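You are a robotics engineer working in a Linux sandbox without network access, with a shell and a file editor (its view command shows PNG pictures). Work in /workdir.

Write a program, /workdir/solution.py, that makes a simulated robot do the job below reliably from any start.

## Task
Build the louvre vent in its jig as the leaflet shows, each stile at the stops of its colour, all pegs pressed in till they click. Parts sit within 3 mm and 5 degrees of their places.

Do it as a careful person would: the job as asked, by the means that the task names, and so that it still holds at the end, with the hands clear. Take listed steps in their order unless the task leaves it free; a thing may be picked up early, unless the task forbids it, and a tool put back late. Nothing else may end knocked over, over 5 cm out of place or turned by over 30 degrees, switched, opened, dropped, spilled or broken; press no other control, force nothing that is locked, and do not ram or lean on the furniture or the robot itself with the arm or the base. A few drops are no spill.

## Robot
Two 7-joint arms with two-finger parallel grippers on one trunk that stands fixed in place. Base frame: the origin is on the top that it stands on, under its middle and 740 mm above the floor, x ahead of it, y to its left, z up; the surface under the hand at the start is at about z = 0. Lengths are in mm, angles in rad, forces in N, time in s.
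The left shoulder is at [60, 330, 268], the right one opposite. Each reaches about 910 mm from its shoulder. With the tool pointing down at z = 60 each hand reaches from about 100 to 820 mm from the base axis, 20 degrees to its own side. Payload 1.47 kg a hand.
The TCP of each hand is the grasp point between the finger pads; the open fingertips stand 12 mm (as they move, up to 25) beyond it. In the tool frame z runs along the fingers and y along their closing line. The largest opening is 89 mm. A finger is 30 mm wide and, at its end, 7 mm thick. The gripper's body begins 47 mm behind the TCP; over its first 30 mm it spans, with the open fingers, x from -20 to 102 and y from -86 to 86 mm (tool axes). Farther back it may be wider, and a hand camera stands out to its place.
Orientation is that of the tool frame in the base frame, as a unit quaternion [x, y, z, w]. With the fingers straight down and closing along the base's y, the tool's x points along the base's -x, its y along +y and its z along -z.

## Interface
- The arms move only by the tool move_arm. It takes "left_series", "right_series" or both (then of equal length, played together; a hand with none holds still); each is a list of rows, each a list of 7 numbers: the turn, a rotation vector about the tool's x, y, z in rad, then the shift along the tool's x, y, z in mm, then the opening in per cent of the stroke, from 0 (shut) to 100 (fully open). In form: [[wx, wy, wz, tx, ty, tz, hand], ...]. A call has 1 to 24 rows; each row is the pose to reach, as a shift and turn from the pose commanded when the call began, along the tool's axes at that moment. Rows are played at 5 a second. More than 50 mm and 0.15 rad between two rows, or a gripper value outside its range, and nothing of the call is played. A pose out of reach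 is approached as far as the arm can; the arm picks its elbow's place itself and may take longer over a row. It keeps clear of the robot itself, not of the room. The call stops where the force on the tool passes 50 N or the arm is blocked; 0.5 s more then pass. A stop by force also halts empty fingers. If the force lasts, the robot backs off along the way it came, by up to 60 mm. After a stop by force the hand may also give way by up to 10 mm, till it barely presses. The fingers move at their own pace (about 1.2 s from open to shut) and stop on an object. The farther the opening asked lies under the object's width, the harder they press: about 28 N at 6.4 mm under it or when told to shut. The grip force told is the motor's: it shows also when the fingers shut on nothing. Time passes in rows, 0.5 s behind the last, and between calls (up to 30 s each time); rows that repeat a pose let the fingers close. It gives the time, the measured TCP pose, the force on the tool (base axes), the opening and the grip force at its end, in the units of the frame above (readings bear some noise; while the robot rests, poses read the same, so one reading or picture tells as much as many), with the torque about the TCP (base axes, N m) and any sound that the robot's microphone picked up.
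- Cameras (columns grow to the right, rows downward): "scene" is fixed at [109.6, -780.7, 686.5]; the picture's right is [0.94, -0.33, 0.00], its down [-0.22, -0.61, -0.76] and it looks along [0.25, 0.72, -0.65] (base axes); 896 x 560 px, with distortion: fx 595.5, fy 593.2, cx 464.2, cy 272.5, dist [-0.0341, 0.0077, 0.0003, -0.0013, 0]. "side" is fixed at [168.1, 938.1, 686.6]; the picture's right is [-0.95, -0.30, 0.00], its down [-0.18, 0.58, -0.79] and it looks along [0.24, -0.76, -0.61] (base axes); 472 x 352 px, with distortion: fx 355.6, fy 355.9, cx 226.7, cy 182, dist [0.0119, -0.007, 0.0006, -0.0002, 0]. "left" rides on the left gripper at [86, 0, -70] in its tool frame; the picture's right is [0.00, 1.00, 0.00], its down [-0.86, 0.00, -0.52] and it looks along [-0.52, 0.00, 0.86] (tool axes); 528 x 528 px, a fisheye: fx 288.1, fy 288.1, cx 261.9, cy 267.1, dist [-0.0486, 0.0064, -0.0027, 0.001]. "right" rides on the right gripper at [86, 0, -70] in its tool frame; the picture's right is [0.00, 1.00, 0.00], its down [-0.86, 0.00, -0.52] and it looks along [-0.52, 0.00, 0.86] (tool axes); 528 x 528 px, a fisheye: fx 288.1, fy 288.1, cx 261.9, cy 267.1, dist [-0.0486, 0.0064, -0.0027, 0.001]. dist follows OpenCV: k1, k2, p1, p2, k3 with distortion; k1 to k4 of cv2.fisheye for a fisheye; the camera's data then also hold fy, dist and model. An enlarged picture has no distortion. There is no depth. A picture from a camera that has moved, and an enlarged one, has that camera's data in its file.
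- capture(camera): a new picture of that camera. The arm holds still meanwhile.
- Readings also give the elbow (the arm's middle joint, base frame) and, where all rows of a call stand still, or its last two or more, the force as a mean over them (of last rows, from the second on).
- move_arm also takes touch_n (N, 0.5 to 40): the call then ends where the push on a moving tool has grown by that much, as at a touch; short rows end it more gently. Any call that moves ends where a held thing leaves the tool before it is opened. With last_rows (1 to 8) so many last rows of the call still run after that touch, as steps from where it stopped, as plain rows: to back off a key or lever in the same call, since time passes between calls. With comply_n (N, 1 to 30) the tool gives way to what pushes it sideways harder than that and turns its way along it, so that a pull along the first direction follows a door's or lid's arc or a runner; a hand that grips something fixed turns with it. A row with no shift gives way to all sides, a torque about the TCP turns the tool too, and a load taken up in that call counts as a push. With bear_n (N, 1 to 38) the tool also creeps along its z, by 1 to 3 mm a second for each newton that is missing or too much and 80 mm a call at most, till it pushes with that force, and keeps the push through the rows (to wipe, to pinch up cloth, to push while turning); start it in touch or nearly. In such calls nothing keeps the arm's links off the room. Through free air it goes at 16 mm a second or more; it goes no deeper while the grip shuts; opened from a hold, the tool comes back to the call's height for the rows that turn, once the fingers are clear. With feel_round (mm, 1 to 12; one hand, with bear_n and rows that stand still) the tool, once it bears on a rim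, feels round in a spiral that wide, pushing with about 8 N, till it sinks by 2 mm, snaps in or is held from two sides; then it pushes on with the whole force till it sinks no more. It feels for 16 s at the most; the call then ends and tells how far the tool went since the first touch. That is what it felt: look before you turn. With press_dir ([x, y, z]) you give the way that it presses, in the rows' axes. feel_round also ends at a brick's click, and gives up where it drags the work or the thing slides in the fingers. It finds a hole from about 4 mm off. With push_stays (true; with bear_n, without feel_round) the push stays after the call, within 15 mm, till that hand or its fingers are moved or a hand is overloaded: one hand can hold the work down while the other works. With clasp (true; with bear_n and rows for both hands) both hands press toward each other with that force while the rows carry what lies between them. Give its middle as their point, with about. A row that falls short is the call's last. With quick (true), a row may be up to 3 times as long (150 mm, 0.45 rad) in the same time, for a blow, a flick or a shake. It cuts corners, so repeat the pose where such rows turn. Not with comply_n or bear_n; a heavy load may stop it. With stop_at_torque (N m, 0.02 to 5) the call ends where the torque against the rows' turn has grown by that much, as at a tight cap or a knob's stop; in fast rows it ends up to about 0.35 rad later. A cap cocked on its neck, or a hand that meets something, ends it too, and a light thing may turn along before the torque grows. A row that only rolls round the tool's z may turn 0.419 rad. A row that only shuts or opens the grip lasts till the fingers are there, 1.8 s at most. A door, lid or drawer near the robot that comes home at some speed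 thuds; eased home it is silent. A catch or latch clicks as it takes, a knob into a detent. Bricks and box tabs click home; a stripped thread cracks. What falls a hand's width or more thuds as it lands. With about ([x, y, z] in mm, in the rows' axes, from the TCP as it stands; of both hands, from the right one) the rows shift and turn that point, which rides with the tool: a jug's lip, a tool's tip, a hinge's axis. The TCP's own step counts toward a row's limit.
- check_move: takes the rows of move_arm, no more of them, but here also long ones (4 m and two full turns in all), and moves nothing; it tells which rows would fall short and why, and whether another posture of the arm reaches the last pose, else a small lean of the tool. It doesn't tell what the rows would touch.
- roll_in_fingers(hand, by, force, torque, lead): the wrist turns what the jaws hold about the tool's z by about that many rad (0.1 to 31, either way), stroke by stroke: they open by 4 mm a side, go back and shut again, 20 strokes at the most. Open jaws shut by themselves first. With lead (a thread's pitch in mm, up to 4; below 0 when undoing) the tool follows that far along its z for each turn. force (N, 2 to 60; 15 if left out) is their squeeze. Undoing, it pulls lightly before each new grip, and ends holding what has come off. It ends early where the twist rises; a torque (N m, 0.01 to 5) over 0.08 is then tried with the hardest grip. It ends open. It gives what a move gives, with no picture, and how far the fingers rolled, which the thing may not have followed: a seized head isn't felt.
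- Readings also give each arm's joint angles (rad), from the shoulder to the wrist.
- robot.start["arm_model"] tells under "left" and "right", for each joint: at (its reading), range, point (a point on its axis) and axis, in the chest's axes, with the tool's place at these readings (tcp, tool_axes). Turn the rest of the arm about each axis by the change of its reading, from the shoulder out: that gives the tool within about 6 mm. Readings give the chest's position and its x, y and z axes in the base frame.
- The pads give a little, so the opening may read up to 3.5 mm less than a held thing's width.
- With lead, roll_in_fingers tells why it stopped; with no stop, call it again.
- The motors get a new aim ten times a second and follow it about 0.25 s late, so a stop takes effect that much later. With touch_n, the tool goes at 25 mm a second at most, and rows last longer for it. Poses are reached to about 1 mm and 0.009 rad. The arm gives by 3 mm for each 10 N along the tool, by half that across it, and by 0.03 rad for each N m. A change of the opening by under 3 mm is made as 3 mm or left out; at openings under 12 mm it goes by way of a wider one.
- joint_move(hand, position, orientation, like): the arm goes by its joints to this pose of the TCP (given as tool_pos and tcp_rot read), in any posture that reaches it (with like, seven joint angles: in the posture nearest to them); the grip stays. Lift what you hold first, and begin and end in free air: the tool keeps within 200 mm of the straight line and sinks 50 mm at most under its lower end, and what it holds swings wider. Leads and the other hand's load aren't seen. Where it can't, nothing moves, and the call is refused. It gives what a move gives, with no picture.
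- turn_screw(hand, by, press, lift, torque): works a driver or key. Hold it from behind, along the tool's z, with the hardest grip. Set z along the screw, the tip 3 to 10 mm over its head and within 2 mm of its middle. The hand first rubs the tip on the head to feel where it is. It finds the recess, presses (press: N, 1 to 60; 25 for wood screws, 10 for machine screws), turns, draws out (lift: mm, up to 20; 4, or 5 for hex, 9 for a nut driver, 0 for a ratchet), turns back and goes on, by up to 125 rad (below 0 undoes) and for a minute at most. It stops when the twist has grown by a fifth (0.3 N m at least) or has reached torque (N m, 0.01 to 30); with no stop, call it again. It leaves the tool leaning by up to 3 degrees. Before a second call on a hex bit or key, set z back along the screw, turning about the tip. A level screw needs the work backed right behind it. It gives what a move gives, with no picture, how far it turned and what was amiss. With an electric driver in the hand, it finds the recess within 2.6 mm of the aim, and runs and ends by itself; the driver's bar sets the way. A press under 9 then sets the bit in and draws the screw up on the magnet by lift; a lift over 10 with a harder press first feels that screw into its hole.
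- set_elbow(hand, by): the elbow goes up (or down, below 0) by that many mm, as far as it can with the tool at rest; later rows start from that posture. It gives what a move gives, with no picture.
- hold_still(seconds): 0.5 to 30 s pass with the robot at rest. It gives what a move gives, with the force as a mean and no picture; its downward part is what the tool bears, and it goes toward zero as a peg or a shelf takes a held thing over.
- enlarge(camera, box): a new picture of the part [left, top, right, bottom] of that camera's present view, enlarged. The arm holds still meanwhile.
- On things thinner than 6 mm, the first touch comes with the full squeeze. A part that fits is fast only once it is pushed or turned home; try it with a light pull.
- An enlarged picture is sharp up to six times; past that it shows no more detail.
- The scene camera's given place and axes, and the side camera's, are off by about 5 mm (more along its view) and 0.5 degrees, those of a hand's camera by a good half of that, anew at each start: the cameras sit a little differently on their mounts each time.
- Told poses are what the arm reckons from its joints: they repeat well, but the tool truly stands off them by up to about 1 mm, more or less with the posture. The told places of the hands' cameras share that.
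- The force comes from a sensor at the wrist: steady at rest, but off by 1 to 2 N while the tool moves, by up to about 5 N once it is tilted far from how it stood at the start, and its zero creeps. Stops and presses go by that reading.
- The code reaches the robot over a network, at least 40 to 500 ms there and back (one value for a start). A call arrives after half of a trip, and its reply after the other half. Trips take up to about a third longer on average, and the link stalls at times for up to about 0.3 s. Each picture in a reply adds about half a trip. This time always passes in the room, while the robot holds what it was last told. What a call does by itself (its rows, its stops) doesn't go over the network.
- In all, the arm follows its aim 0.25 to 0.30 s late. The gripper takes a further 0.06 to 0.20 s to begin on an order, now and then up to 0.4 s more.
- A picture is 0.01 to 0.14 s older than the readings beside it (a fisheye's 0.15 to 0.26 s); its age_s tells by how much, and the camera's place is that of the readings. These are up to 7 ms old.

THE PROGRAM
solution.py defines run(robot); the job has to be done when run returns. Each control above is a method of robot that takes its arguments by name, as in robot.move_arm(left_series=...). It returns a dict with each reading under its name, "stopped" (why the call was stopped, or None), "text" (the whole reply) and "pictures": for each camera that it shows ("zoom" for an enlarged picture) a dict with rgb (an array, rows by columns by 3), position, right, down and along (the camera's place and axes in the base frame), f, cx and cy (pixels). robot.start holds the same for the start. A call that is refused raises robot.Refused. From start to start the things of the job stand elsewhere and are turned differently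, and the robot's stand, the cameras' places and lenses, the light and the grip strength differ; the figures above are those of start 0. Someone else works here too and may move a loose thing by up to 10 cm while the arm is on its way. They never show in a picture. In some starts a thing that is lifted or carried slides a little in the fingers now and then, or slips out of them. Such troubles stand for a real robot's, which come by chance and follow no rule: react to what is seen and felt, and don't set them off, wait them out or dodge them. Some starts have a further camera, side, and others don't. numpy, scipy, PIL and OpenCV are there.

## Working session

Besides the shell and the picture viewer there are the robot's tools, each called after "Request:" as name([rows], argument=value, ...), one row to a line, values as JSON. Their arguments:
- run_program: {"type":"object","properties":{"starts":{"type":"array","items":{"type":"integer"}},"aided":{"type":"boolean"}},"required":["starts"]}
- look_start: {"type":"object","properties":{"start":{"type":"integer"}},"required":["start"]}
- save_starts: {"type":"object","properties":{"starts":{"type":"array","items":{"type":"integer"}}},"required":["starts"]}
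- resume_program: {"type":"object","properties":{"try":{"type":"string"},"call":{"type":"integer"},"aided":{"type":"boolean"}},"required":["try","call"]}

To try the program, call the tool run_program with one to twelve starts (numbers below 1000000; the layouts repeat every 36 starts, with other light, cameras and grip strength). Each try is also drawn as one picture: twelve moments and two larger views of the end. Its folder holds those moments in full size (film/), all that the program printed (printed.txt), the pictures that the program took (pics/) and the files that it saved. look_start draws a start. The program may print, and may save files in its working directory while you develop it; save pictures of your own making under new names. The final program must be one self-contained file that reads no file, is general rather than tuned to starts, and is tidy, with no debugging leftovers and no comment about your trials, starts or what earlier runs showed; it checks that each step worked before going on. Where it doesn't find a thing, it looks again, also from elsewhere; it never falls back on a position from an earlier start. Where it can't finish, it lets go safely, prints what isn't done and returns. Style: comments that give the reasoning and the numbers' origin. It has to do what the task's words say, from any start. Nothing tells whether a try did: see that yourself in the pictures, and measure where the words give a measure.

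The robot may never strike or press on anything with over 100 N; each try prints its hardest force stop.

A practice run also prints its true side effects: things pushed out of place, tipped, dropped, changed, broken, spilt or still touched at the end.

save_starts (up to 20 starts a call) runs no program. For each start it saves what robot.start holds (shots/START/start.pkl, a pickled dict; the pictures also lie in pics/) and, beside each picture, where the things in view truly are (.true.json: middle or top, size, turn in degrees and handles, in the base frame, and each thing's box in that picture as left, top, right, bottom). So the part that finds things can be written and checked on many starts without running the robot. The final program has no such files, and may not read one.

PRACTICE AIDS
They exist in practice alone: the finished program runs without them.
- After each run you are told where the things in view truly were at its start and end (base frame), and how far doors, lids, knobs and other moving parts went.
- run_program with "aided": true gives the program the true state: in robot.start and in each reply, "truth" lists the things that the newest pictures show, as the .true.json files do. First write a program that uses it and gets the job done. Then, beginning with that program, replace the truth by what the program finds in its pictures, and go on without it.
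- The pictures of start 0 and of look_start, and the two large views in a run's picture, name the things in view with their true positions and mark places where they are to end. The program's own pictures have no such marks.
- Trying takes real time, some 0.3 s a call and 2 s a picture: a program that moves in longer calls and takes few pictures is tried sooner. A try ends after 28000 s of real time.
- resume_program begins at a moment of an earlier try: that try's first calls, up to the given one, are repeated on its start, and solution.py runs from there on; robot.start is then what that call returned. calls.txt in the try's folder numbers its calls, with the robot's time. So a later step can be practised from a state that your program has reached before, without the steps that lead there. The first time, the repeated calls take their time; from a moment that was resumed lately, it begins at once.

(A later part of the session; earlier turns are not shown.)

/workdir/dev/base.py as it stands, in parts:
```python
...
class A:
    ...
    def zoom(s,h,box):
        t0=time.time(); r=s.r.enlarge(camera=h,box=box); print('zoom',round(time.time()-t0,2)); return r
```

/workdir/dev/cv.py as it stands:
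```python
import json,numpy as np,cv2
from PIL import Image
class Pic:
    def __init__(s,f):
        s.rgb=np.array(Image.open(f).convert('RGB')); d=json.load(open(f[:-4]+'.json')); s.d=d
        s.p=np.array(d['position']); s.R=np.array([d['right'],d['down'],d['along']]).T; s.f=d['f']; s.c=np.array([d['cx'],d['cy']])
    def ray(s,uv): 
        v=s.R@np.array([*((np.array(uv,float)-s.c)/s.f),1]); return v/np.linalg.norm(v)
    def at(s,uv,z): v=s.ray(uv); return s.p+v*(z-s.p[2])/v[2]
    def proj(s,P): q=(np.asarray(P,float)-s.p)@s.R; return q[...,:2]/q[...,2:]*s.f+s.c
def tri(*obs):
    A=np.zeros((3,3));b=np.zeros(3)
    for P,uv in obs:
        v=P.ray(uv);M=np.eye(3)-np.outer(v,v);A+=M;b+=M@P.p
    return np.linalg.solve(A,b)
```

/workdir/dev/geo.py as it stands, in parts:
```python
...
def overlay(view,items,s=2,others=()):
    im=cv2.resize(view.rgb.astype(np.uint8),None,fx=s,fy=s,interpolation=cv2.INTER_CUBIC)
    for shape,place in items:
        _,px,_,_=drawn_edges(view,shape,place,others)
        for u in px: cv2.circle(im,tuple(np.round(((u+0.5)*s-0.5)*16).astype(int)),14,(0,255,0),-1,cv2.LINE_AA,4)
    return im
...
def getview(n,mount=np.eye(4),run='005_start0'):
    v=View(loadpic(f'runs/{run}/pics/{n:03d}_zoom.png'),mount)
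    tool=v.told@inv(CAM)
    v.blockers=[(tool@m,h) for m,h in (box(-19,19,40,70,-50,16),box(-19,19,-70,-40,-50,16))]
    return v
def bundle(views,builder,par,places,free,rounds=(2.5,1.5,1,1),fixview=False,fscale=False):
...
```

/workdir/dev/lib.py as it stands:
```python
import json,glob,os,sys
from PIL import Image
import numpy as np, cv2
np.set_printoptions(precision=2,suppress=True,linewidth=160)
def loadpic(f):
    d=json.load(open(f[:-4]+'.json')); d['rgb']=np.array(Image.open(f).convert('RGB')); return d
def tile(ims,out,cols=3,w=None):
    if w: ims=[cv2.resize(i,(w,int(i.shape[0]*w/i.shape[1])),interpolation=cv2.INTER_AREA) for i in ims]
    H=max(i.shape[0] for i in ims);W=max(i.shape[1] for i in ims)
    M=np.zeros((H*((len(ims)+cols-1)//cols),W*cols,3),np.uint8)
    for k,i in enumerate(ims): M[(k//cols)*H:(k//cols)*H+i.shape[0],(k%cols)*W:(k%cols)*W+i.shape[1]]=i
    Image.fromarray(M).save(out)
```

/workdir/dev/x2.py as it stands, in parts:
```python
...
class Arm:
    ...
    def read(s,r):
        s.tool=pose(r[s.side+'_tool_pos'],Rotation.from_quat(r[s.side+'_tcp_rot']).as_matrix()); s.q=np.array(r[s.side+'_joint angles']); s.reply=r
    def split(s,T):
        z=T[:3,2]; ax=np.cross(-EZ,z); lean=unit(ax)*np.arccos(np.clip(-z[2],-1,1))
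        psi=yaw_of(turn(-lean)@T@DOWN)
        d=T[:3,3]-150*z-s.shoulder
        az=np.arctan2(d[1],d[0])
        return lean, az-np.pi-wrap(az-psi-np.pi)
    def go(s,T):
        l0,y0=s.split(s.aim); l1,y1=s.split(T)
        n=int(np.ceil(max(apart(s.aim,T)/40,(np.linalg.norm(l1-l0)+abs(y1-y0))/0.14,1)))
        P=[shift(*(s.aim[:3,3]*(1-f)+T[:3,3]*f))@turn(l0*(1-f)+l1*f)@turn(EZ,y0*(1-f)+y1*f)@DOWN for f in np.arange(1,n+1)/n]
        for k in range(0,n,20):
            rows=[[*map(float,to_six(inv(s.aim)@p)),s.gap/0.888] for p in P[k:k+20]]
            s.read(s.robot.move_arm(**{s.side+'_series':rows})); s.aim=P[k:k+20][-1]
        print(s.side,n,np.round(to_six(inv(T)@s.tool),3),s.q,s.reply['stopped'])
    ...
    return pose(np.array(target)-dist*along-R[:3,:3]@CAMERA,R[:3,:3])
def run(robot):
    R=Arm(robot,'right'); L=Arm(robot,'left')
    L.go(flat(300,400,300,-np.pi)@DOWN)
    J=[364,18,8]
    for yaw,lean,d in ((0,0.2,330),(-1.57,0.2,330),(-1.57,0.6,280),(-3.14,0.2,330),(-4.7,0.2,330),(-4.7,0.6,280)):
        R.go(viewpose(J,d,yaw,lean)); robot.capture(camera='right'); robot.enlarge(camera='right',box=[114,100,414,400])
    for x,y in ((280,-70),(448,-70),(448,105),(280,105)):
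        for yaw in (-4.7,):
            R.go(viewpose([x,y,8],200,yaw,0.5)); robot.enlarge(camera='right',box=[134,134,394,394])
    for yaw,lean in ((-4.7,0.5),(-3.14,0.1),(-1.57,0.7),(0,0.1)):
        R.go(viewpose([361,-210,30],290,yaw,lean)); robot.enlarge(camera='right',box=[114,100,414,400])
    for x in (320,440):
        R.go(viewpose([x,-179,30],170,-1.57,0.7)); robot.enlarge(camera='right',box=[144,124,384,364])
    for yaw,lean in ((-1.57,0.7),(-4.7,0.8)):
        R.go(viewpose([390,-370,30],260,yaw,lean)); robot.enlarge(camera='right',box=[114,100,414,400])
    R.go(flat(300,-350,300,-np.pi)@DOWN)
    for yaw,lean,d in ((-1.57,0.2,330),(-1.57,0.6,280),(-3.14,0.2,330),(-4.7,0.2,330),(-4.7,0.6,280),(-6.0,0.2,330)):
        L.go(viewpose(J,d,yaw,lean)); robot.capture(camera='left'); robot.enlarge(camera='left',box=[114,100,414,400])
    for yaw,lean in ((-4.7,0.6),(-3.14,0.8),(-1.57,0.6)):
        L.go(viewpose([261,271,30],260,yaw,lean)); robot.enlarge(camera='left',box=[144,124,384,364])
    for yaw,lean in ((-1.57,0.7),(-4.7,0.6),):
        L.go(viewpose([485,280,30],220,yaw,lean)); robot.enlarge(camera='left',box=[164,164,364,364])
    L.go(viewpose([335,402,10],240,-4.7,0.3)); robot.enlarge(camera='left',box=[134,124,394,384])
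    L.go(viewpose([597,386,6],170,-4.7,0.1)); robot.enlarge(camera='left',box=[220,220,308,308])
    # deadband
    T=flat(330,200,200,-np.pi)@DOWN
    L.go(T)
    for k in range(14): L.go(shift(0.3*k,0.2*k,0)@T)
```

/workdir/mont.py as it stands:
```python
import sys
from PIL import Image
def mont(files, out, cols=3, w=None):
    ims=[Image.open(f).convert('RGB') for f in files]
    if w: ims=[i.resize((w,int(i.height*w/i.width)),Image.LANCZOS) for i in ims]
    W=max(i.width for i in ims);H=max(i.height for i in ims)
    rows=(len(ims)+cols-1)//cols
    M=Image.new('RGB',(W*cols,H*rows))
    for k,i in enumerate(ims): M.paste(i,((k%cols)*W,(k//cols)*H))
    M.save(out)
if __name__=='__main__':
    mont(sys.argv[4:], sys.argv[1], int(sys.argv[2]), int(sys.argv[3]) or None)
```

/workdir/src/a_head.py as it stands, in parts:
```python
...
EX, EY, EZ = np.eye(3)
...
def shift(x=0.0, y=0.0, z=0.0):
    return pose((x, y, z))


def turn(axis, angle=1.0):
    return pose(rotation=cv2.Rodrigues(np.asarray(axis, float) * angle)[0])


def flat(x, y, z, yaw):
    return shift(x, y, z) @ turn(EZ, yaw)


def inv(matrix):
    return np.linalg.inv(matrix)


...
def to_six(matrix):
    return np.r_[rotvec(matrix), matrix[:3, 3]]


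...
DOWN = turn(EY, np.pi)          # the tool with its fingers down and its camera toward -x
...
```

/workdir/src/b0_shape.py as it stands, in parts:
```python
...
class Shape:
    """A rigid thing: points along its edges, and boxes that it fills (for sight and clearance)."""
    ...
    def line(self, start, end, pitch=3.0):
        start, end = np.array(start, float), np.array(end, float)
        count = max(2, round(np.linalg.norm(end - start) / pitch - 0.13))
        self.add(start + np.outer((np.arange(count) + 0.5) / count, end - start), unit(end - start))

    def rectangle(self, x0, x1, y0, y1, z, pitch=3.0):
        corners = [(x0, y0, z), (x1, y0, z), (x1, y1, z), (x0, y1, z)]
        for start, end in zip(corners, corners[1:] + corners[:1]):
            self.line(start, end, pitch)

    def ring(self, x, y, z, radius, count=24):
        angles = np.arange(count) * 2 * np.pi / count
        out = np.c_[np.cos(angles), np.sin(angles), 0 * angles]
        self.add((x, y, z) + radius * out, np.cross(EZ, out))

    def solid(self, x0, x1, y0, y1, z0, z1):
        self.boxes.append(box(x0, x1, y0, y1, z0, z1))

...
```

```bash
cd /workdir; cat > dev/geo2.py <<'EOF'
import sys; sys.path.insert(0,'dev')
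from geo import *
import pickle
HE=pickle.load(open('dev/he0.pkl','rb'))
def cub(s,x0,x1,y0,y1,z0,z1):
    s.rectangle(x0,x1,y0,y1,z0); s.rectangle(x0,x1,y0,y1,z1); s.solid(x0,x1,y0,y1,z0,z1)
    for x in (x0,x1):
        for y in (y0,y1): s.line((x,y,z0),(x,y,z1))
def stile(p,sg=1):
    s=Shape(); t=p['top']; w=p['w']; L=132; H=40
    s.rectangle(-t,t,-w,w,H); s.solid(-t,t,-w,w,0,H); s.solid(-L,L,-w,w,0,p['lap']); s.rectangle(-L,L,-w,w,0)
    for a in (-1,1):
        s.rectangle(*sorted((a*t,a*L)),-w,w,p['lap']); s.ring(a*p['hx'],0,p['lap'],p['hr']); s.ring(a*p['bx'],p['by'],H,p['br'])
        for b in (-1,1): s.line((a*L,b*w,0),(a*L,b*w,p['lap'])); s.line((a*t,b*w,H),(a*t,b*w,p['lap']))
    s.rectangle(-p['mx'],p['mx'],*sorted((-sg*p['m0'],-sg*p['m1'])),H)
    for k in range(-2,3):
        x=k*p['pitch']+p['go']; y=sg*(w-p['gd'])
        a,b=x-p['gw']/2,x+p['gw']/2
        s.line((a,y,H),(b,y,H),2); s.line((a,y,H),(a,sg*w,H),2); s.line((b,y,H),(b,sg*w,H),2)
        d=np.array([-np.sin(p['ang']/50),0,-np.cos(p['ang']/50)]); n=np.array([-d[2],0,d[0]]); c=np.array([x,sg*w,H])+d*p['gl']; hw=p['gw']/2*np.cos(p['ang']/50)
        s.line((a,sg*w,H),c-n*hw); s.line((b,sg*w,H),c+n*hw); s.line(c-n*hw,c+n*hw,1.5)
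    return s
SP=dict(top=101.5,w=16,lap=20,hx=117,hr=5.4,bx=54,by=0,br=3.9,mx=30,m0=3,m1=13,pitch=36,go=19.3,gw=12.3,gd=8,ang=np.pi/4*50,gl=49)
def rail(p):
    s=Shape(); cub(s,-107,107,-p['w'],p['w'],p['lap'],40); cub(s,-p['foot'],p['foot'],-p['w'],p['w'],0,p['lap'])
    for a in (-1,1): s.ring(a*p['hx'],0,40,p['hr'])
    return s
def bead(p):
    s=Shape(); cub(s,-100,100,-p['w'],p['w'],0,12)
    for a in (-1,1): s.ring(a*p['hx']+p['ox'],p['oy'],12,p['hr'])
    return s
def block(p):
    s=Shape(); cub(s,-p['l'],p['l'],-p['w'],p['w'],0,p['h'])
    for k in (-1.5,-.5,.5,1.5):
        s.ring(k*34,p['y1'],p['h'],p['r1']); s.ring(k*34,p['y2'],p['h'],p['r2']); s.ring(k*34,p['y1'],p['ph'],p['pr'])
    return s
def do(side,ns,b,par,T0,free,show,run='005_start0'):
    V=[getview(n,HE[side][0],run) for n in ns]; sh=b(par); PL=[]
    for v in V:
        T,q=fit([v],sh,T0,[.005,.005,.02,3,3,1.5],3); PL.append(T); print(round(q,2),T[:3,3],end=' ')
    print()
    par,PL=bundle(V,b,par,PL,free)
    return [overlay(V[i],[(b(par),PL[i])]) for i in show]
ims=[]
if __name__=='__main__':
  ims+=do('right',(36,38,41,43,46,48),stile,SP,flat(383,-179,0,np.radians(-3)),list(SP),(5,))
  ims+=do('right',(36,38,43,50),lambda p:stile(p,-1),SP,flat(339,-241,0,np.radians(4)),list(SP),())
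  RP=dict(w=15,lap=20,foot=74.5,hx=91,hr=5.4)
  ims+=do('right',(38,50,54),rail,RP,flat(411,-323,0,0),list(RP),(1,))
  BP=dict(w=16,hx=54,ox=0,oy=0,hr=4)
  do('left',(93,),bead,BP,flat(335,402,0,np.radians(-4)),list(BP),())
  KP=dict(l=68,w=35,h=20,y1=17,y2=-17,r1=5.5,r2=4,ph=62,pr=4.5)
  ims+=do('left',(87,91),block,KP,flat(489,280,0,np.radians(90)),list(KP),(1,))
  sl=Shape(); cub(sl,-82,82,-4,4,0,44)
  V=[getview(n,HE['left'][0]) for n in (79,82,84)]
  P=[fit(V,sl,flat(x,y,8,np.radians(18)),[.003,.003,.02,3,3,1.5],3) for x,y in ((242,328),(251,300),(261,271),(270,242),(279,214))]
  for T,q in P: print(q,to_six(T))
  ims.append(overlay(V[1],[(sl,T) for T,q in P]))
  tile(ims,'pics/m1.png',2,950)
EOF
python3 dev/geo2.py
```

```text
0.8 [ 381.99 -178.46   -1.08] 0.81 [ 381.96 -177.34   -1.26] 0.79 [ 381.82 -179.42   -1.32] 0.77 [ 382.9  -178.56   -1.31] 0.72 [ 381.38 -179.72   -2.11] 0.63 [ 381.62 -179.09   -1.57] 
rms 0.3369883827501087 fscale 0.0 {'top': 101.45, 'w': 15.94, 'lap': 19.74, 'hx': 117.13, 'hr': 5.1, 'bx': 53.99, 'by': 0.07, 'br': 3.52, 'mx': 29.95, 'm0': 2.12, 'm1': 12.07, 'pitch': 36.02, 'go': 18.96, 'gw': 12.52, 'gd': 7.88, 'ang': 39.63, 'gl': 49.56}
0.76 [ 338.06 -240.88   -1.13] 0.75 [ 338.05 -241.22   -1.19] 0.79 [ 339.1  -241.94   -1.62] 0.71 [ 338.37 -242.63   -1.11] 
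rms 0.3592673955338241 fscale 0.0 {'top': 101.29, 'w': 15.97, 'lap': 19.46, 'hx': 117.08, 'hr': 5.07, 'bx': 53.92, 'by': -0.07, 'br': 3.53, 'mx': 29.93, 'm0': 1.99, 'm1': 11.78, 'pitch': 35.91, 'go': 18.96, 'gw': 12.25, 'gd': 7.99, 'ang': 40.56, 'gl': 48.29}
0.66 [ 409.88 -322.76   -1.74] 0.69 [ 409.87 -324.54   -1.4 ] 0.7 [ 410.09 -321.36   -0.94] 
rms 0.3316955066916365 fscale 0.0 {'w': 14.91, 'lap': 21.61, 'foot': 74.8, 'hx': 91.14, 'hr': 5.09}
0.92 [334.51 403.1    1.59] 
rms 0.15958635599463467 fscale 0.0 {'w': 16.0, 'hx': 54.04, 'ox': -0.18, 'oy': 0.05, 'hr': 3.79}
0.48 [490.25 285.11   6.39] 0.45 [489.6  278.22   5.32] 
rms 0.3485792829243309 fscale 0.0 {'l': 69.0, 'w': 36.0, 'h': 19.39, 'y1': 17.63, 'y2': -18.0, 'r1': 5.6, 'r2': 4.13, 'ph': 61.64, 'pr': 4.37}
0.5660730816802878 [ -0.01   0.     0.3  242.66 328.09   9.68]
0.6433748278895703 [  0.02   0.01   0.3  250.58 300.55   9.63]
0.5601857019672692 [  0.     0.     0.3  260.11 271.64   9.55]
0.6094544534051026 [ -0.     0.     0.31 269.47 242.93   9.67]
0.63844563945095 [ -0.01   0.     0.31 278.92 214.3    9.5 ]
```

View /workdir/pics/m1.png

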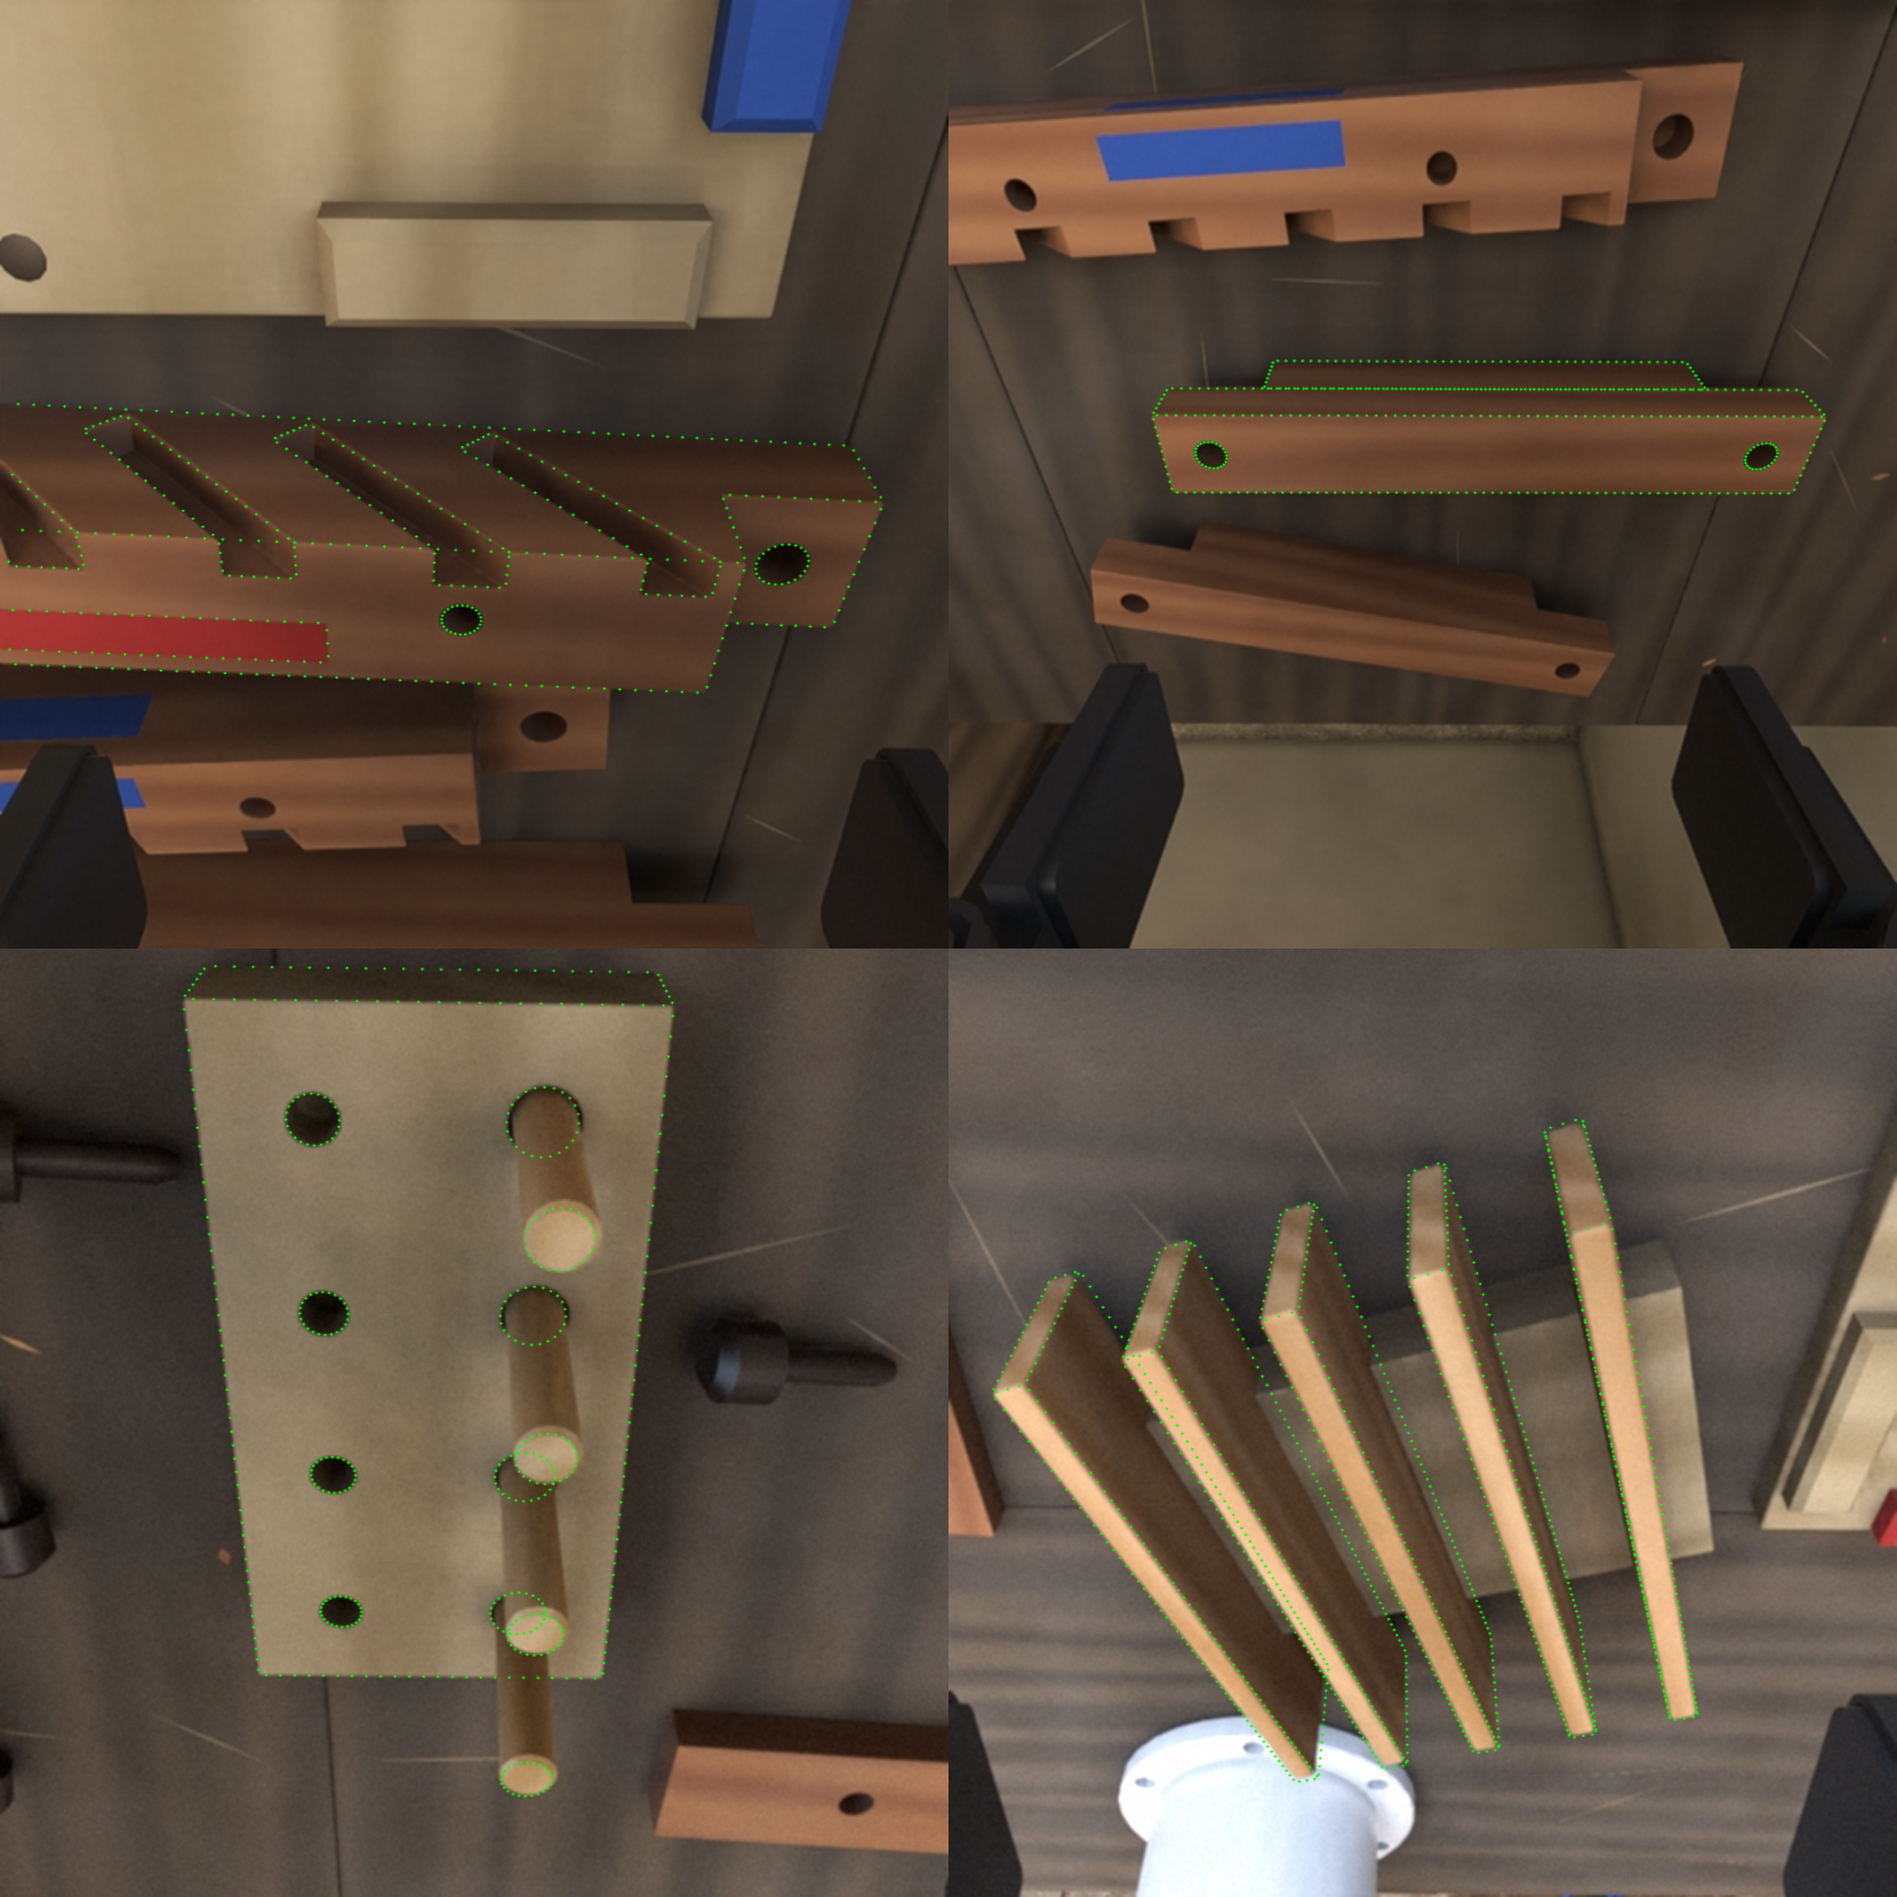

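```bash
cd /workdir; cat > dev/m2.py <<'EOF'
import sys; sys.path.insert(0,'dev')
from cv import *
import pickle,glob
np.set_printoptions(precision=1,suppress=True)
P=Pic('runs/002_start0/pics/001_zoom.png'); Q=Pic('runs/002_start0/pics/010_zoom.png')
bl,br=P.at((224,291),2),P.at((426,542),2); print(bl,br,Q.at((403,87),2),Q.at((50,88),2),'foot',P.at((610,491),0))
for uv,b in (((376,41),bl),((661,241),br)):
    v=P.ray(uv); n=(bl-br); print('top',P.p+v*((b-P.p)@n)/(v@n))
# fingers
HE=pickle.load(open('dev/he0.pkl','rb'))
CAM=np.eye(4); CAM[:3,:3]=np.array([[0,1,0],[-0.8558,0,-0.5173],[-0.5173,0,0.8558]]).T; CAM[:3,3]=(86,0,-70); C=CAM@HE['right'][0]
fs=sorted(glob.glob('runs/004_start0/pics/*zoom.png')); F=Pic(fs[2]); F.p=C[:3,3]; F.R=C[:3,:3]
def onx(uv,x): v=F.ray(np.array([uv[0]-1500,uv[1]])*528/500); return F.p+v*(x-F.p[0])/v[0]
print('tip',onx((1720,78),15),onx((1798,78),15),'base of plate',onx((1711,273),15))
for x in (7,9,11): print('thick',onx((1675,155),x),onx((1847,155),x))
print('knuckle',onx((1675,335),17),onx((1640,315),17),onx((1560,500),17))
B=Pic('runs/005_start0/pics/095_zoom.png'); C=np.eye(4);C[:3,:3]=B.R;C[:3,3]=B.p;C=C@HE['left'][0];B.R=C[:3,:3];B.p=C[:3,3]
k=528/322
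pts={'tipL':(152,1648,4),'tipR':(181,1651,4),'tapL':(144,1674,5),'tapR':(185,1678,5),'shL':(128,1811,8.5),'shR':(167,1815,8.5),'hL':(94,1809,8.5),'hR':(196,1820,8.5),'h2L':(87,1870,10),'h2R':(188,1882,10),'topL':(103,1890,10.5),'topR':(168,1897,10.5)}
W={n:B.at((u*k,(v-1610)*k),z) for n,(u,v,z) in pts.items()}
t=(W['tipL']+W['tipR'])/2
for n in ('tip','tap','sh','h','h2','top'): print(n,np.linalg.norm((W[n+'L']+W[n+'R'])/2-t).round(1),np.linalg.norm(W[n+'L']-W[n+'R']).round(1))
import json
S=set()
for f in glob.glob('shots/*/pics/*.true.json'):
    for t in json.load(open(f))['things']: S.add((t['name'],tuple(t['size']),t['tilt'],tuple(t['foot_top_z'])))
for s in sorted(S): print(s)
EOF
python3 dev/m2.py
python3 - <<'EOF'
s=open('dev/x2.py').read()
s=s[:s.index('def run')]+'''
def run(robot):
    R=Arm(robot,'right'); L=Arm(robot,'left')
    def elbow(A):
        t=A.reply['clock']; r=robot.set_elbow(hand=A.side,by=150); A.read(r); print('elbow',A.q,np.round(to_six(inv(A.aim)@A.tool),3),r['clock']-t,r['stopped'],r['text'][:100].split('clock')[0])
    def chk(A,T):
        r=robot.check_move(**{A.side+'_series':[[*map(float,to_six(inv(A.aim)@T)),50]]}); print('check',r['text'])
    L.gap=R.gap=20
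    R.go(flat(250,-520,300,-np.pi)@DOWN); elbow(R)
    L.go(flat(330,380,200,-np.pi)@DOWN); elbow(L)
    chk(L,flat(206,409,30,-np.pi)@DOWN); chk(L,flat(236,333,56,-np.pi)@DOWN); chk(L,flat(200,333,56,-np.pi)@DOWN)
    L.go(flat(206,409,170,-np.pi)@DOWN); L.go(flat(206,409,90,-np.pi)@DOWN); robot.capture(camera='side')
    L.go(flat(206,409,170,-np.pi)@DOWN); L.go(flat(236,333,170,-np.pi)@DOWN); L.go(flat(236,333,85,-np.pi)@DOWN); L.go(flat(236,333,170,-np.pi)@DOWN)
    for A in (L,R):
        for yaw in (-np.pi,0):
            for y in (72,-72):
                A.go(shift(364,16+y-19-40,51+40)@turn(EX,np.pi/4)@turn(EZ,yaw)@DOWN)
            elbow(A); robot.capture(camera='scene'); robot.capture(camera=A.side)
            A.go(flat(364,0,220,yaw-0.01)@DOWN)
        A.go(flat(250,520 if A is L else -520,300,-np.pi)@DOWN); elbow(A)
    R.go(flat(364,0,220,-np.pi)@DOWN); R.go(flat(250,333,160,-np.pi)@DOWN); R.go(flat(250,333,85,-np.pi)@DOWN); robot.capture(camera='side')
    try: print(robot.set_elbow(hand='right',by=500)['text'][:80])
    except robot.Refused as e: print(e)
'''
open('dev/x3.py','w').write(s)
EOF
cat src/a_head.py dev/x3.py > solution.py; sed -i 's/^def run(robot):/def run(robot):\n    np.set_printoptions(suppress=True,linewidth=200)/' solution.py
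```

```text
[559.8 200.4   2. ] [ 568.7 -218.7    2. ] [570.2 206.8   2. ] [ 571.3 -216.2    2. ] foot [ 758.  -215.6    0. ]
top [711.4 203.7 260.6]
top [ 718.4 -215.6  261.1]
tip [15.  -6.3 22. ] [15.   6.1 22.1] base of plate [ 15.   -6.2 -15. ]
thick [  7. -13.  13.] [ 7.  13.5 13.2]
thick [  9.  -12.8  10.9] [ 9.  13.1 11.1]
thick [ 11.  -12.5   8.8] [11.  12.7  9. ]
knuckle [ 17.   -9.6 -24.4] [ 17.  -13.6 -22. ] [ 17.  -18.3 -40.3]
tip 0.0 4.6
tap 4.3 6.5
sh 26.0 6.1
h 26.3 16.0
h2 35.9 15.8
top 38.6 10.1
('blue-marked stile', (264.0, 32.0, 40.0), 0, (0.0, 40.0))
('button peg', (16.0, 16.0, 38.0), 0, (8.0, 47.0))
('button peg', (16.0, 16.0, 38.0), 79, (-7.0, 19.0))
('button peg', (16.0, 16.0, 38.0), 79, (-5.0, 18.0))
('button peg', (16.0, 16.0, 38.0), 90, (-2.0, 17.0))
('corner peg', (10.0, 10.0, 54.0), 0, (8.0, 62.0))
('cover bead', (200.0, 32.0, 12.0), 0, (0.0, 12.0))
('lapped rail', (30.0, 214.0, 40.0), 0, (0.0, 40.0))
('louvre slat', (44.0, 164.0, 8.0), 90, (8.0, 52.0))
('red-marked stile', (264.0, 32.0, 40.0), 0, (0.0, 40.0))
```

Request:
run_program(starts=[0])

```text
start 0: the program ran to its end; ended at 91 s after 53 calls; force stops 0; side effects: none; picture: runs/006_start0/film.png
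truly, at the start (base frame, mm): red-marked stile middle [383.0, -179.0, 20.0], turned -3.0 degrees; lapped rail middle [411.0, -323.0, 20.0], turned 90.0 degrees; cover bead middle [335.0, 402.0, 6.0], turned -4.0 degrees; blue-marked stile middle [339.0, -241.0, 20.0], turned 4.0 degrees; lapped rail middle [366.0, -413.0, 20.0], turned 77.0 degrees; cover bead middle [335.0, 534.0, 6.0], turned -151.0 degrees; louvre slat middle [242.0, 328.0, 30.0], turned 93.0 degrees; louvre slat middle [251.0, 300.0, 30.0], turned 93.0 degrees; louvre slat middle [261.0, 271.0, 30.0], turned 93.0 degrees; louvre slat middle [270.0, 242.0, 30.0], turned 93.0 degrees; louvre slat middle [279.0, 214.0, 30.0], turned 93.0 degrees; corner peg middle [472.0, 331.0, 35.0], turned -90.0 degrees; button peg middle [597.0, 386.0, 6.0], turned -50.0 degrees; corner peg middle [472.0, 297.0, 35.0], turned -90.0 degrees; button peg middle [421.0, 280.0, 6.0], turned 124.0 degrees; corner peg middle [472.0, 263.0, 35.0], turned -90.0 degrees
truly, at the end (base frame, mm): red-marked stile middle [383.0, -179.0, 20.0], turned -3.0 degrees; lapped rail middle [411.0, -323.0, 20.0], turned 90.0 degrees; cover bead middle [335.0, 402.0, 6.0], turned -4.0 degrees; blue-marked stile middle [339.0, -241.0, 20.0], turned 4.0 degrees; lapped rail middle [366.0, -413.0, 20.0], turned 77.0 degrees; cover bead middle [335.0, 534.0, 6.0], turned -151.0 degrees; louvre slat middle [242.0, 328.0, 30.0], turned 93.0 degrees; louvre slat middle [251.0, 300.0, 30.0], turned 93.0 degrees; louvre slat middle [261.0, 271.0, 30.0], turned 93.0 degrees; louvre slat middle [270.0, 242.0, 30.0], turned 93.0 degrees; louvre slat middle [279.0, 214.0, 30.0], turned 93.0 degrees; corner peg middle [472.0, 331.0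, 35.0], turned -90.0 degrees; button peg middle [597.0, 386.0, 6.0], turned -50.0 degrees; corner peg middle [472.0, 297.0, 35.0], turned -90.0 degrees; button peg middle [421.0, 280.0, 6.0], turned 124.0 degrees; corner peg middle [472.0, 263.0, 35.0], turned -90.0 degrees
1  1.091] None
left 4 [-0.006  0.001 -0.003 -0.2    0.495 -0.919] [ 1.201  1.084 -0.162  0.845 -0.213  1.913  1.073] None
elbow [ 1.199  1.084 -0.164  0.848 -0.215  1.911  1.073] [-0.006  0.001 -0.003  0.2    0.141 -0.283] 0.8999999999999986 None 
left 6 [-0.002  0.004 -0.002  0.195 -0.502 -0.2  ] [ 1.056 -0.065 -0.225  2.135 -0.017  1.065  0.831] None
left 28 [ 0.001  0.002  0.001  0.    -0.212 -0.636] [ 0.963  0.564  0.044  1.742 -0.408  1.543 -1.97 ] None
left 4 [ 0.001  0.002  0.001  0.     0.141 -0.849] [ 1.112  1.087  0.037  0.827 -0.356  1.944 -2.007] None
elbow [ 1.11   1.086  0.037  0.831 -0.356  1.944 -2.007] [ 0.001  0.002  0.001 -0.2    0.424 -0.849] 1.0 None 
left 6 [ 0.     0.002 -0.004  0.099 -0.101 -0.5  ] [ 0.737 -0.058  0.087  2.128  0.009  1.073 -2.328] None
left 23 [-0.004 -0.004 -0.004  0.2    0.3    0.6  ] [-0.361 -0.773 -0.295  2.445 -0.206  1.454 -0.548] None
elbow [-0.555 -0.745 -0.159  2.45  -0.11   1.433 -0.656] [ 0.    -0.004  0.     0.5    0.9    0.2  ] 1.2000000000000028 None 
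right 15 [-0.003 -0.004  0.002  0.8    0.212 -0.495] [ 0.426  0.124  0.305  2.471  1.6    0.525 -0.73 ] None
right 4 [-0.001  0.001  0.002  0.6   -0.212  0.071] [ 0.208 -0.082  0.099  2.705  1.335  0.773 -0.824] None
elbow [ 0.208 -0.082  0.099  2.705  1.335  0.773 -0.824] [-0.001  0.001  0.002  0.6   -0.141  0.   ] 1.0 None 
right 6 [ 0.     0.     0.002  1.097 -0.311  0.1  ] [ 0.197 -0.068  0.616  2.128  0.045  1.072  0.803] None
right 29 [0.001 0.002 0.001 0.2   0.354 0.071] [ 2.433 -0.731 -1.798  2.639  0.075 -0.08  -2.801] None
right 4 [-0.    -0.001  0.002  0.1    0.707  0.566] [ 1.703 -0.885 -1.669  2.817 -0.405  0.239 -2.759] None
elbow [ 1.703 -0.782 -1.576  2.829 -0.007  0.22  -3.044] [-0.     0.002  0.001 -0.3    0.566  0.424] 1.4000000000000057 None 
right 6 [ 0.     0.     0.002 -0.09   1.001  0.3  ] [ 1.712 -0.087 -0.862  2.129 -0.075  1.072 -2.243] None
right 23 [ 0.004  0.002  0.002  0.2   -0.2    0.1  ] [ 0.215 -0.997 -0.623  2.416 -0.508  1.618 -0.183] None
elbow [-0.557 -0.747 -0.161  2.452 -0.108  1.431 -0.661] [ 0.002  0.002 -0.002  0.7   -0.7   -0.2  ] 1.5999999999999943 None 
right 14 [ 0.002  0.002 -0.002  0.4    1.     0.   ] [-0.611 -0.319  1.332  2.124  0.346  1.117  0.552] None
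right 9 [-0.002  0.002 -0.002 -0.2    0.7    0.2  ] [-1.475 -1.061  2.238  0.864  0.757  1.478  1.021] None
right 2 [ 0.002  0.002 -0.002 -0.5    0.2   -0.3  ] [-1.44  -1.112  2.293  1.     0.771  1.306  0.986] None
500 is not a number from -400 to 400
```

```bash
cd /workdir; head -18 runs/006_start0/printed.txt | cut -c1-230; P=runs/006_start0/pics; python3 mont.py pics/m1.png 4 470 $(ls $P/*.png | sed -n '5,$p')
```

```text
right 23 [ 0.     0.     0.002 -0.3    0.7    0.3  ] [-0.283 -0.794 -0.349  2.443 -0.248  1.464 -0.504] None
elbow [-0.387 -0.771 -0.276  2.449 -0.195  1.447 -0.564] [-0.004 -0.002  0.     0.1    0.     0.2  ] 1.0 None 
left 23 [-0.004  0.    -0.002 -0.2   -0.1    0.2  ] [ 0.14  -0.707 -0.295  2.704 -0.204  1.133  0.003] None
elbow [-0.075 -0.679 -0.099  2.707 -0.066  1.115 -0.126] [-0.004 -0.002  0.002 -0.3    0.     0.3  ] 1.1999999999999993 None 
check left hand would fall short: row 1 (row 1: joint 4 at its end (1 is at the shoulder); short by 12.0 mm and 0.0 rad; another posture of the arm reaches the last pose)
check every row is in reach
check left hand would fall short: row 1 (row 1: joint 2, 4 at its end (1 is at the shoulder); short by 26.0 mm and 0.0 rad; another posture of the arm reaches the last pose)
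left 4 [-0.006  0.002  0.002  0.1    0.6    0.6  ] [-0.262 -1.269 -0.22   3.019 -0.208  1.388 -0.29 ] None
left 2 [-0.006  0.     0.002  0.2   -0.2    0.9  ] [ 0.136 -1.473 -0.942  3.157 -0.937  1.461  0.147] None
left 2 [ 0.     0.002  0.002 -0.4    0.5   -0.1  ] [ 0.305 -1.518 -0.635  2.971 -0.637  1.653  0.202] None
left 3 [ 0.    -0.002  0.002  0.2    0.6   -0.1  ] [ 0.539 -1.302 -0.489  2.978 -0.473  1.449  0.459] None
left 3 [-0.006 -0.002  0.002  0.     0.1   -0.5  ] [ 0.515 -1.237 -0.819  3.156 -0.817  1.227  0.524] None
left 3 [-0.002  0.002  0.002 -0.4    0.7    0.3  ] [ 0.646 -1.368 -0.567  2.971 -0.555  1.511  0.553] None
left 9 [-0.001 -0.003 -0.003 -0.6    1.273  0.566] [ 1.182  0.574 -0.215  1.752 -0.3    1.501  1.091] None
left 4 [-0.006  0.001 -0.003 -0.2    0.495 -0.919] [ 1.201  1.084 -0.162  0.845 -0.213  1.913  1.073] None
elbow [ 1.199  1.084 -0.164  0.848 -0.215  1.911  1.073] [-0.006  0.001 -0.003  0.2    0.141 -0.283] 0.8999999999999986 None 
left 6 [-0.002  0.004 -0.002  0.195 -0.502 -0.2  ] [ 1.056 -0.065 -0.225  2.135 -0.017  1.065  0.831] None
left 28 [ 0.001  0.002  0.001  0.    -0.212 -0.636] [ 0.963  0.564  0.044  1.742 -0.408  1.543 -1.97 ] None
```

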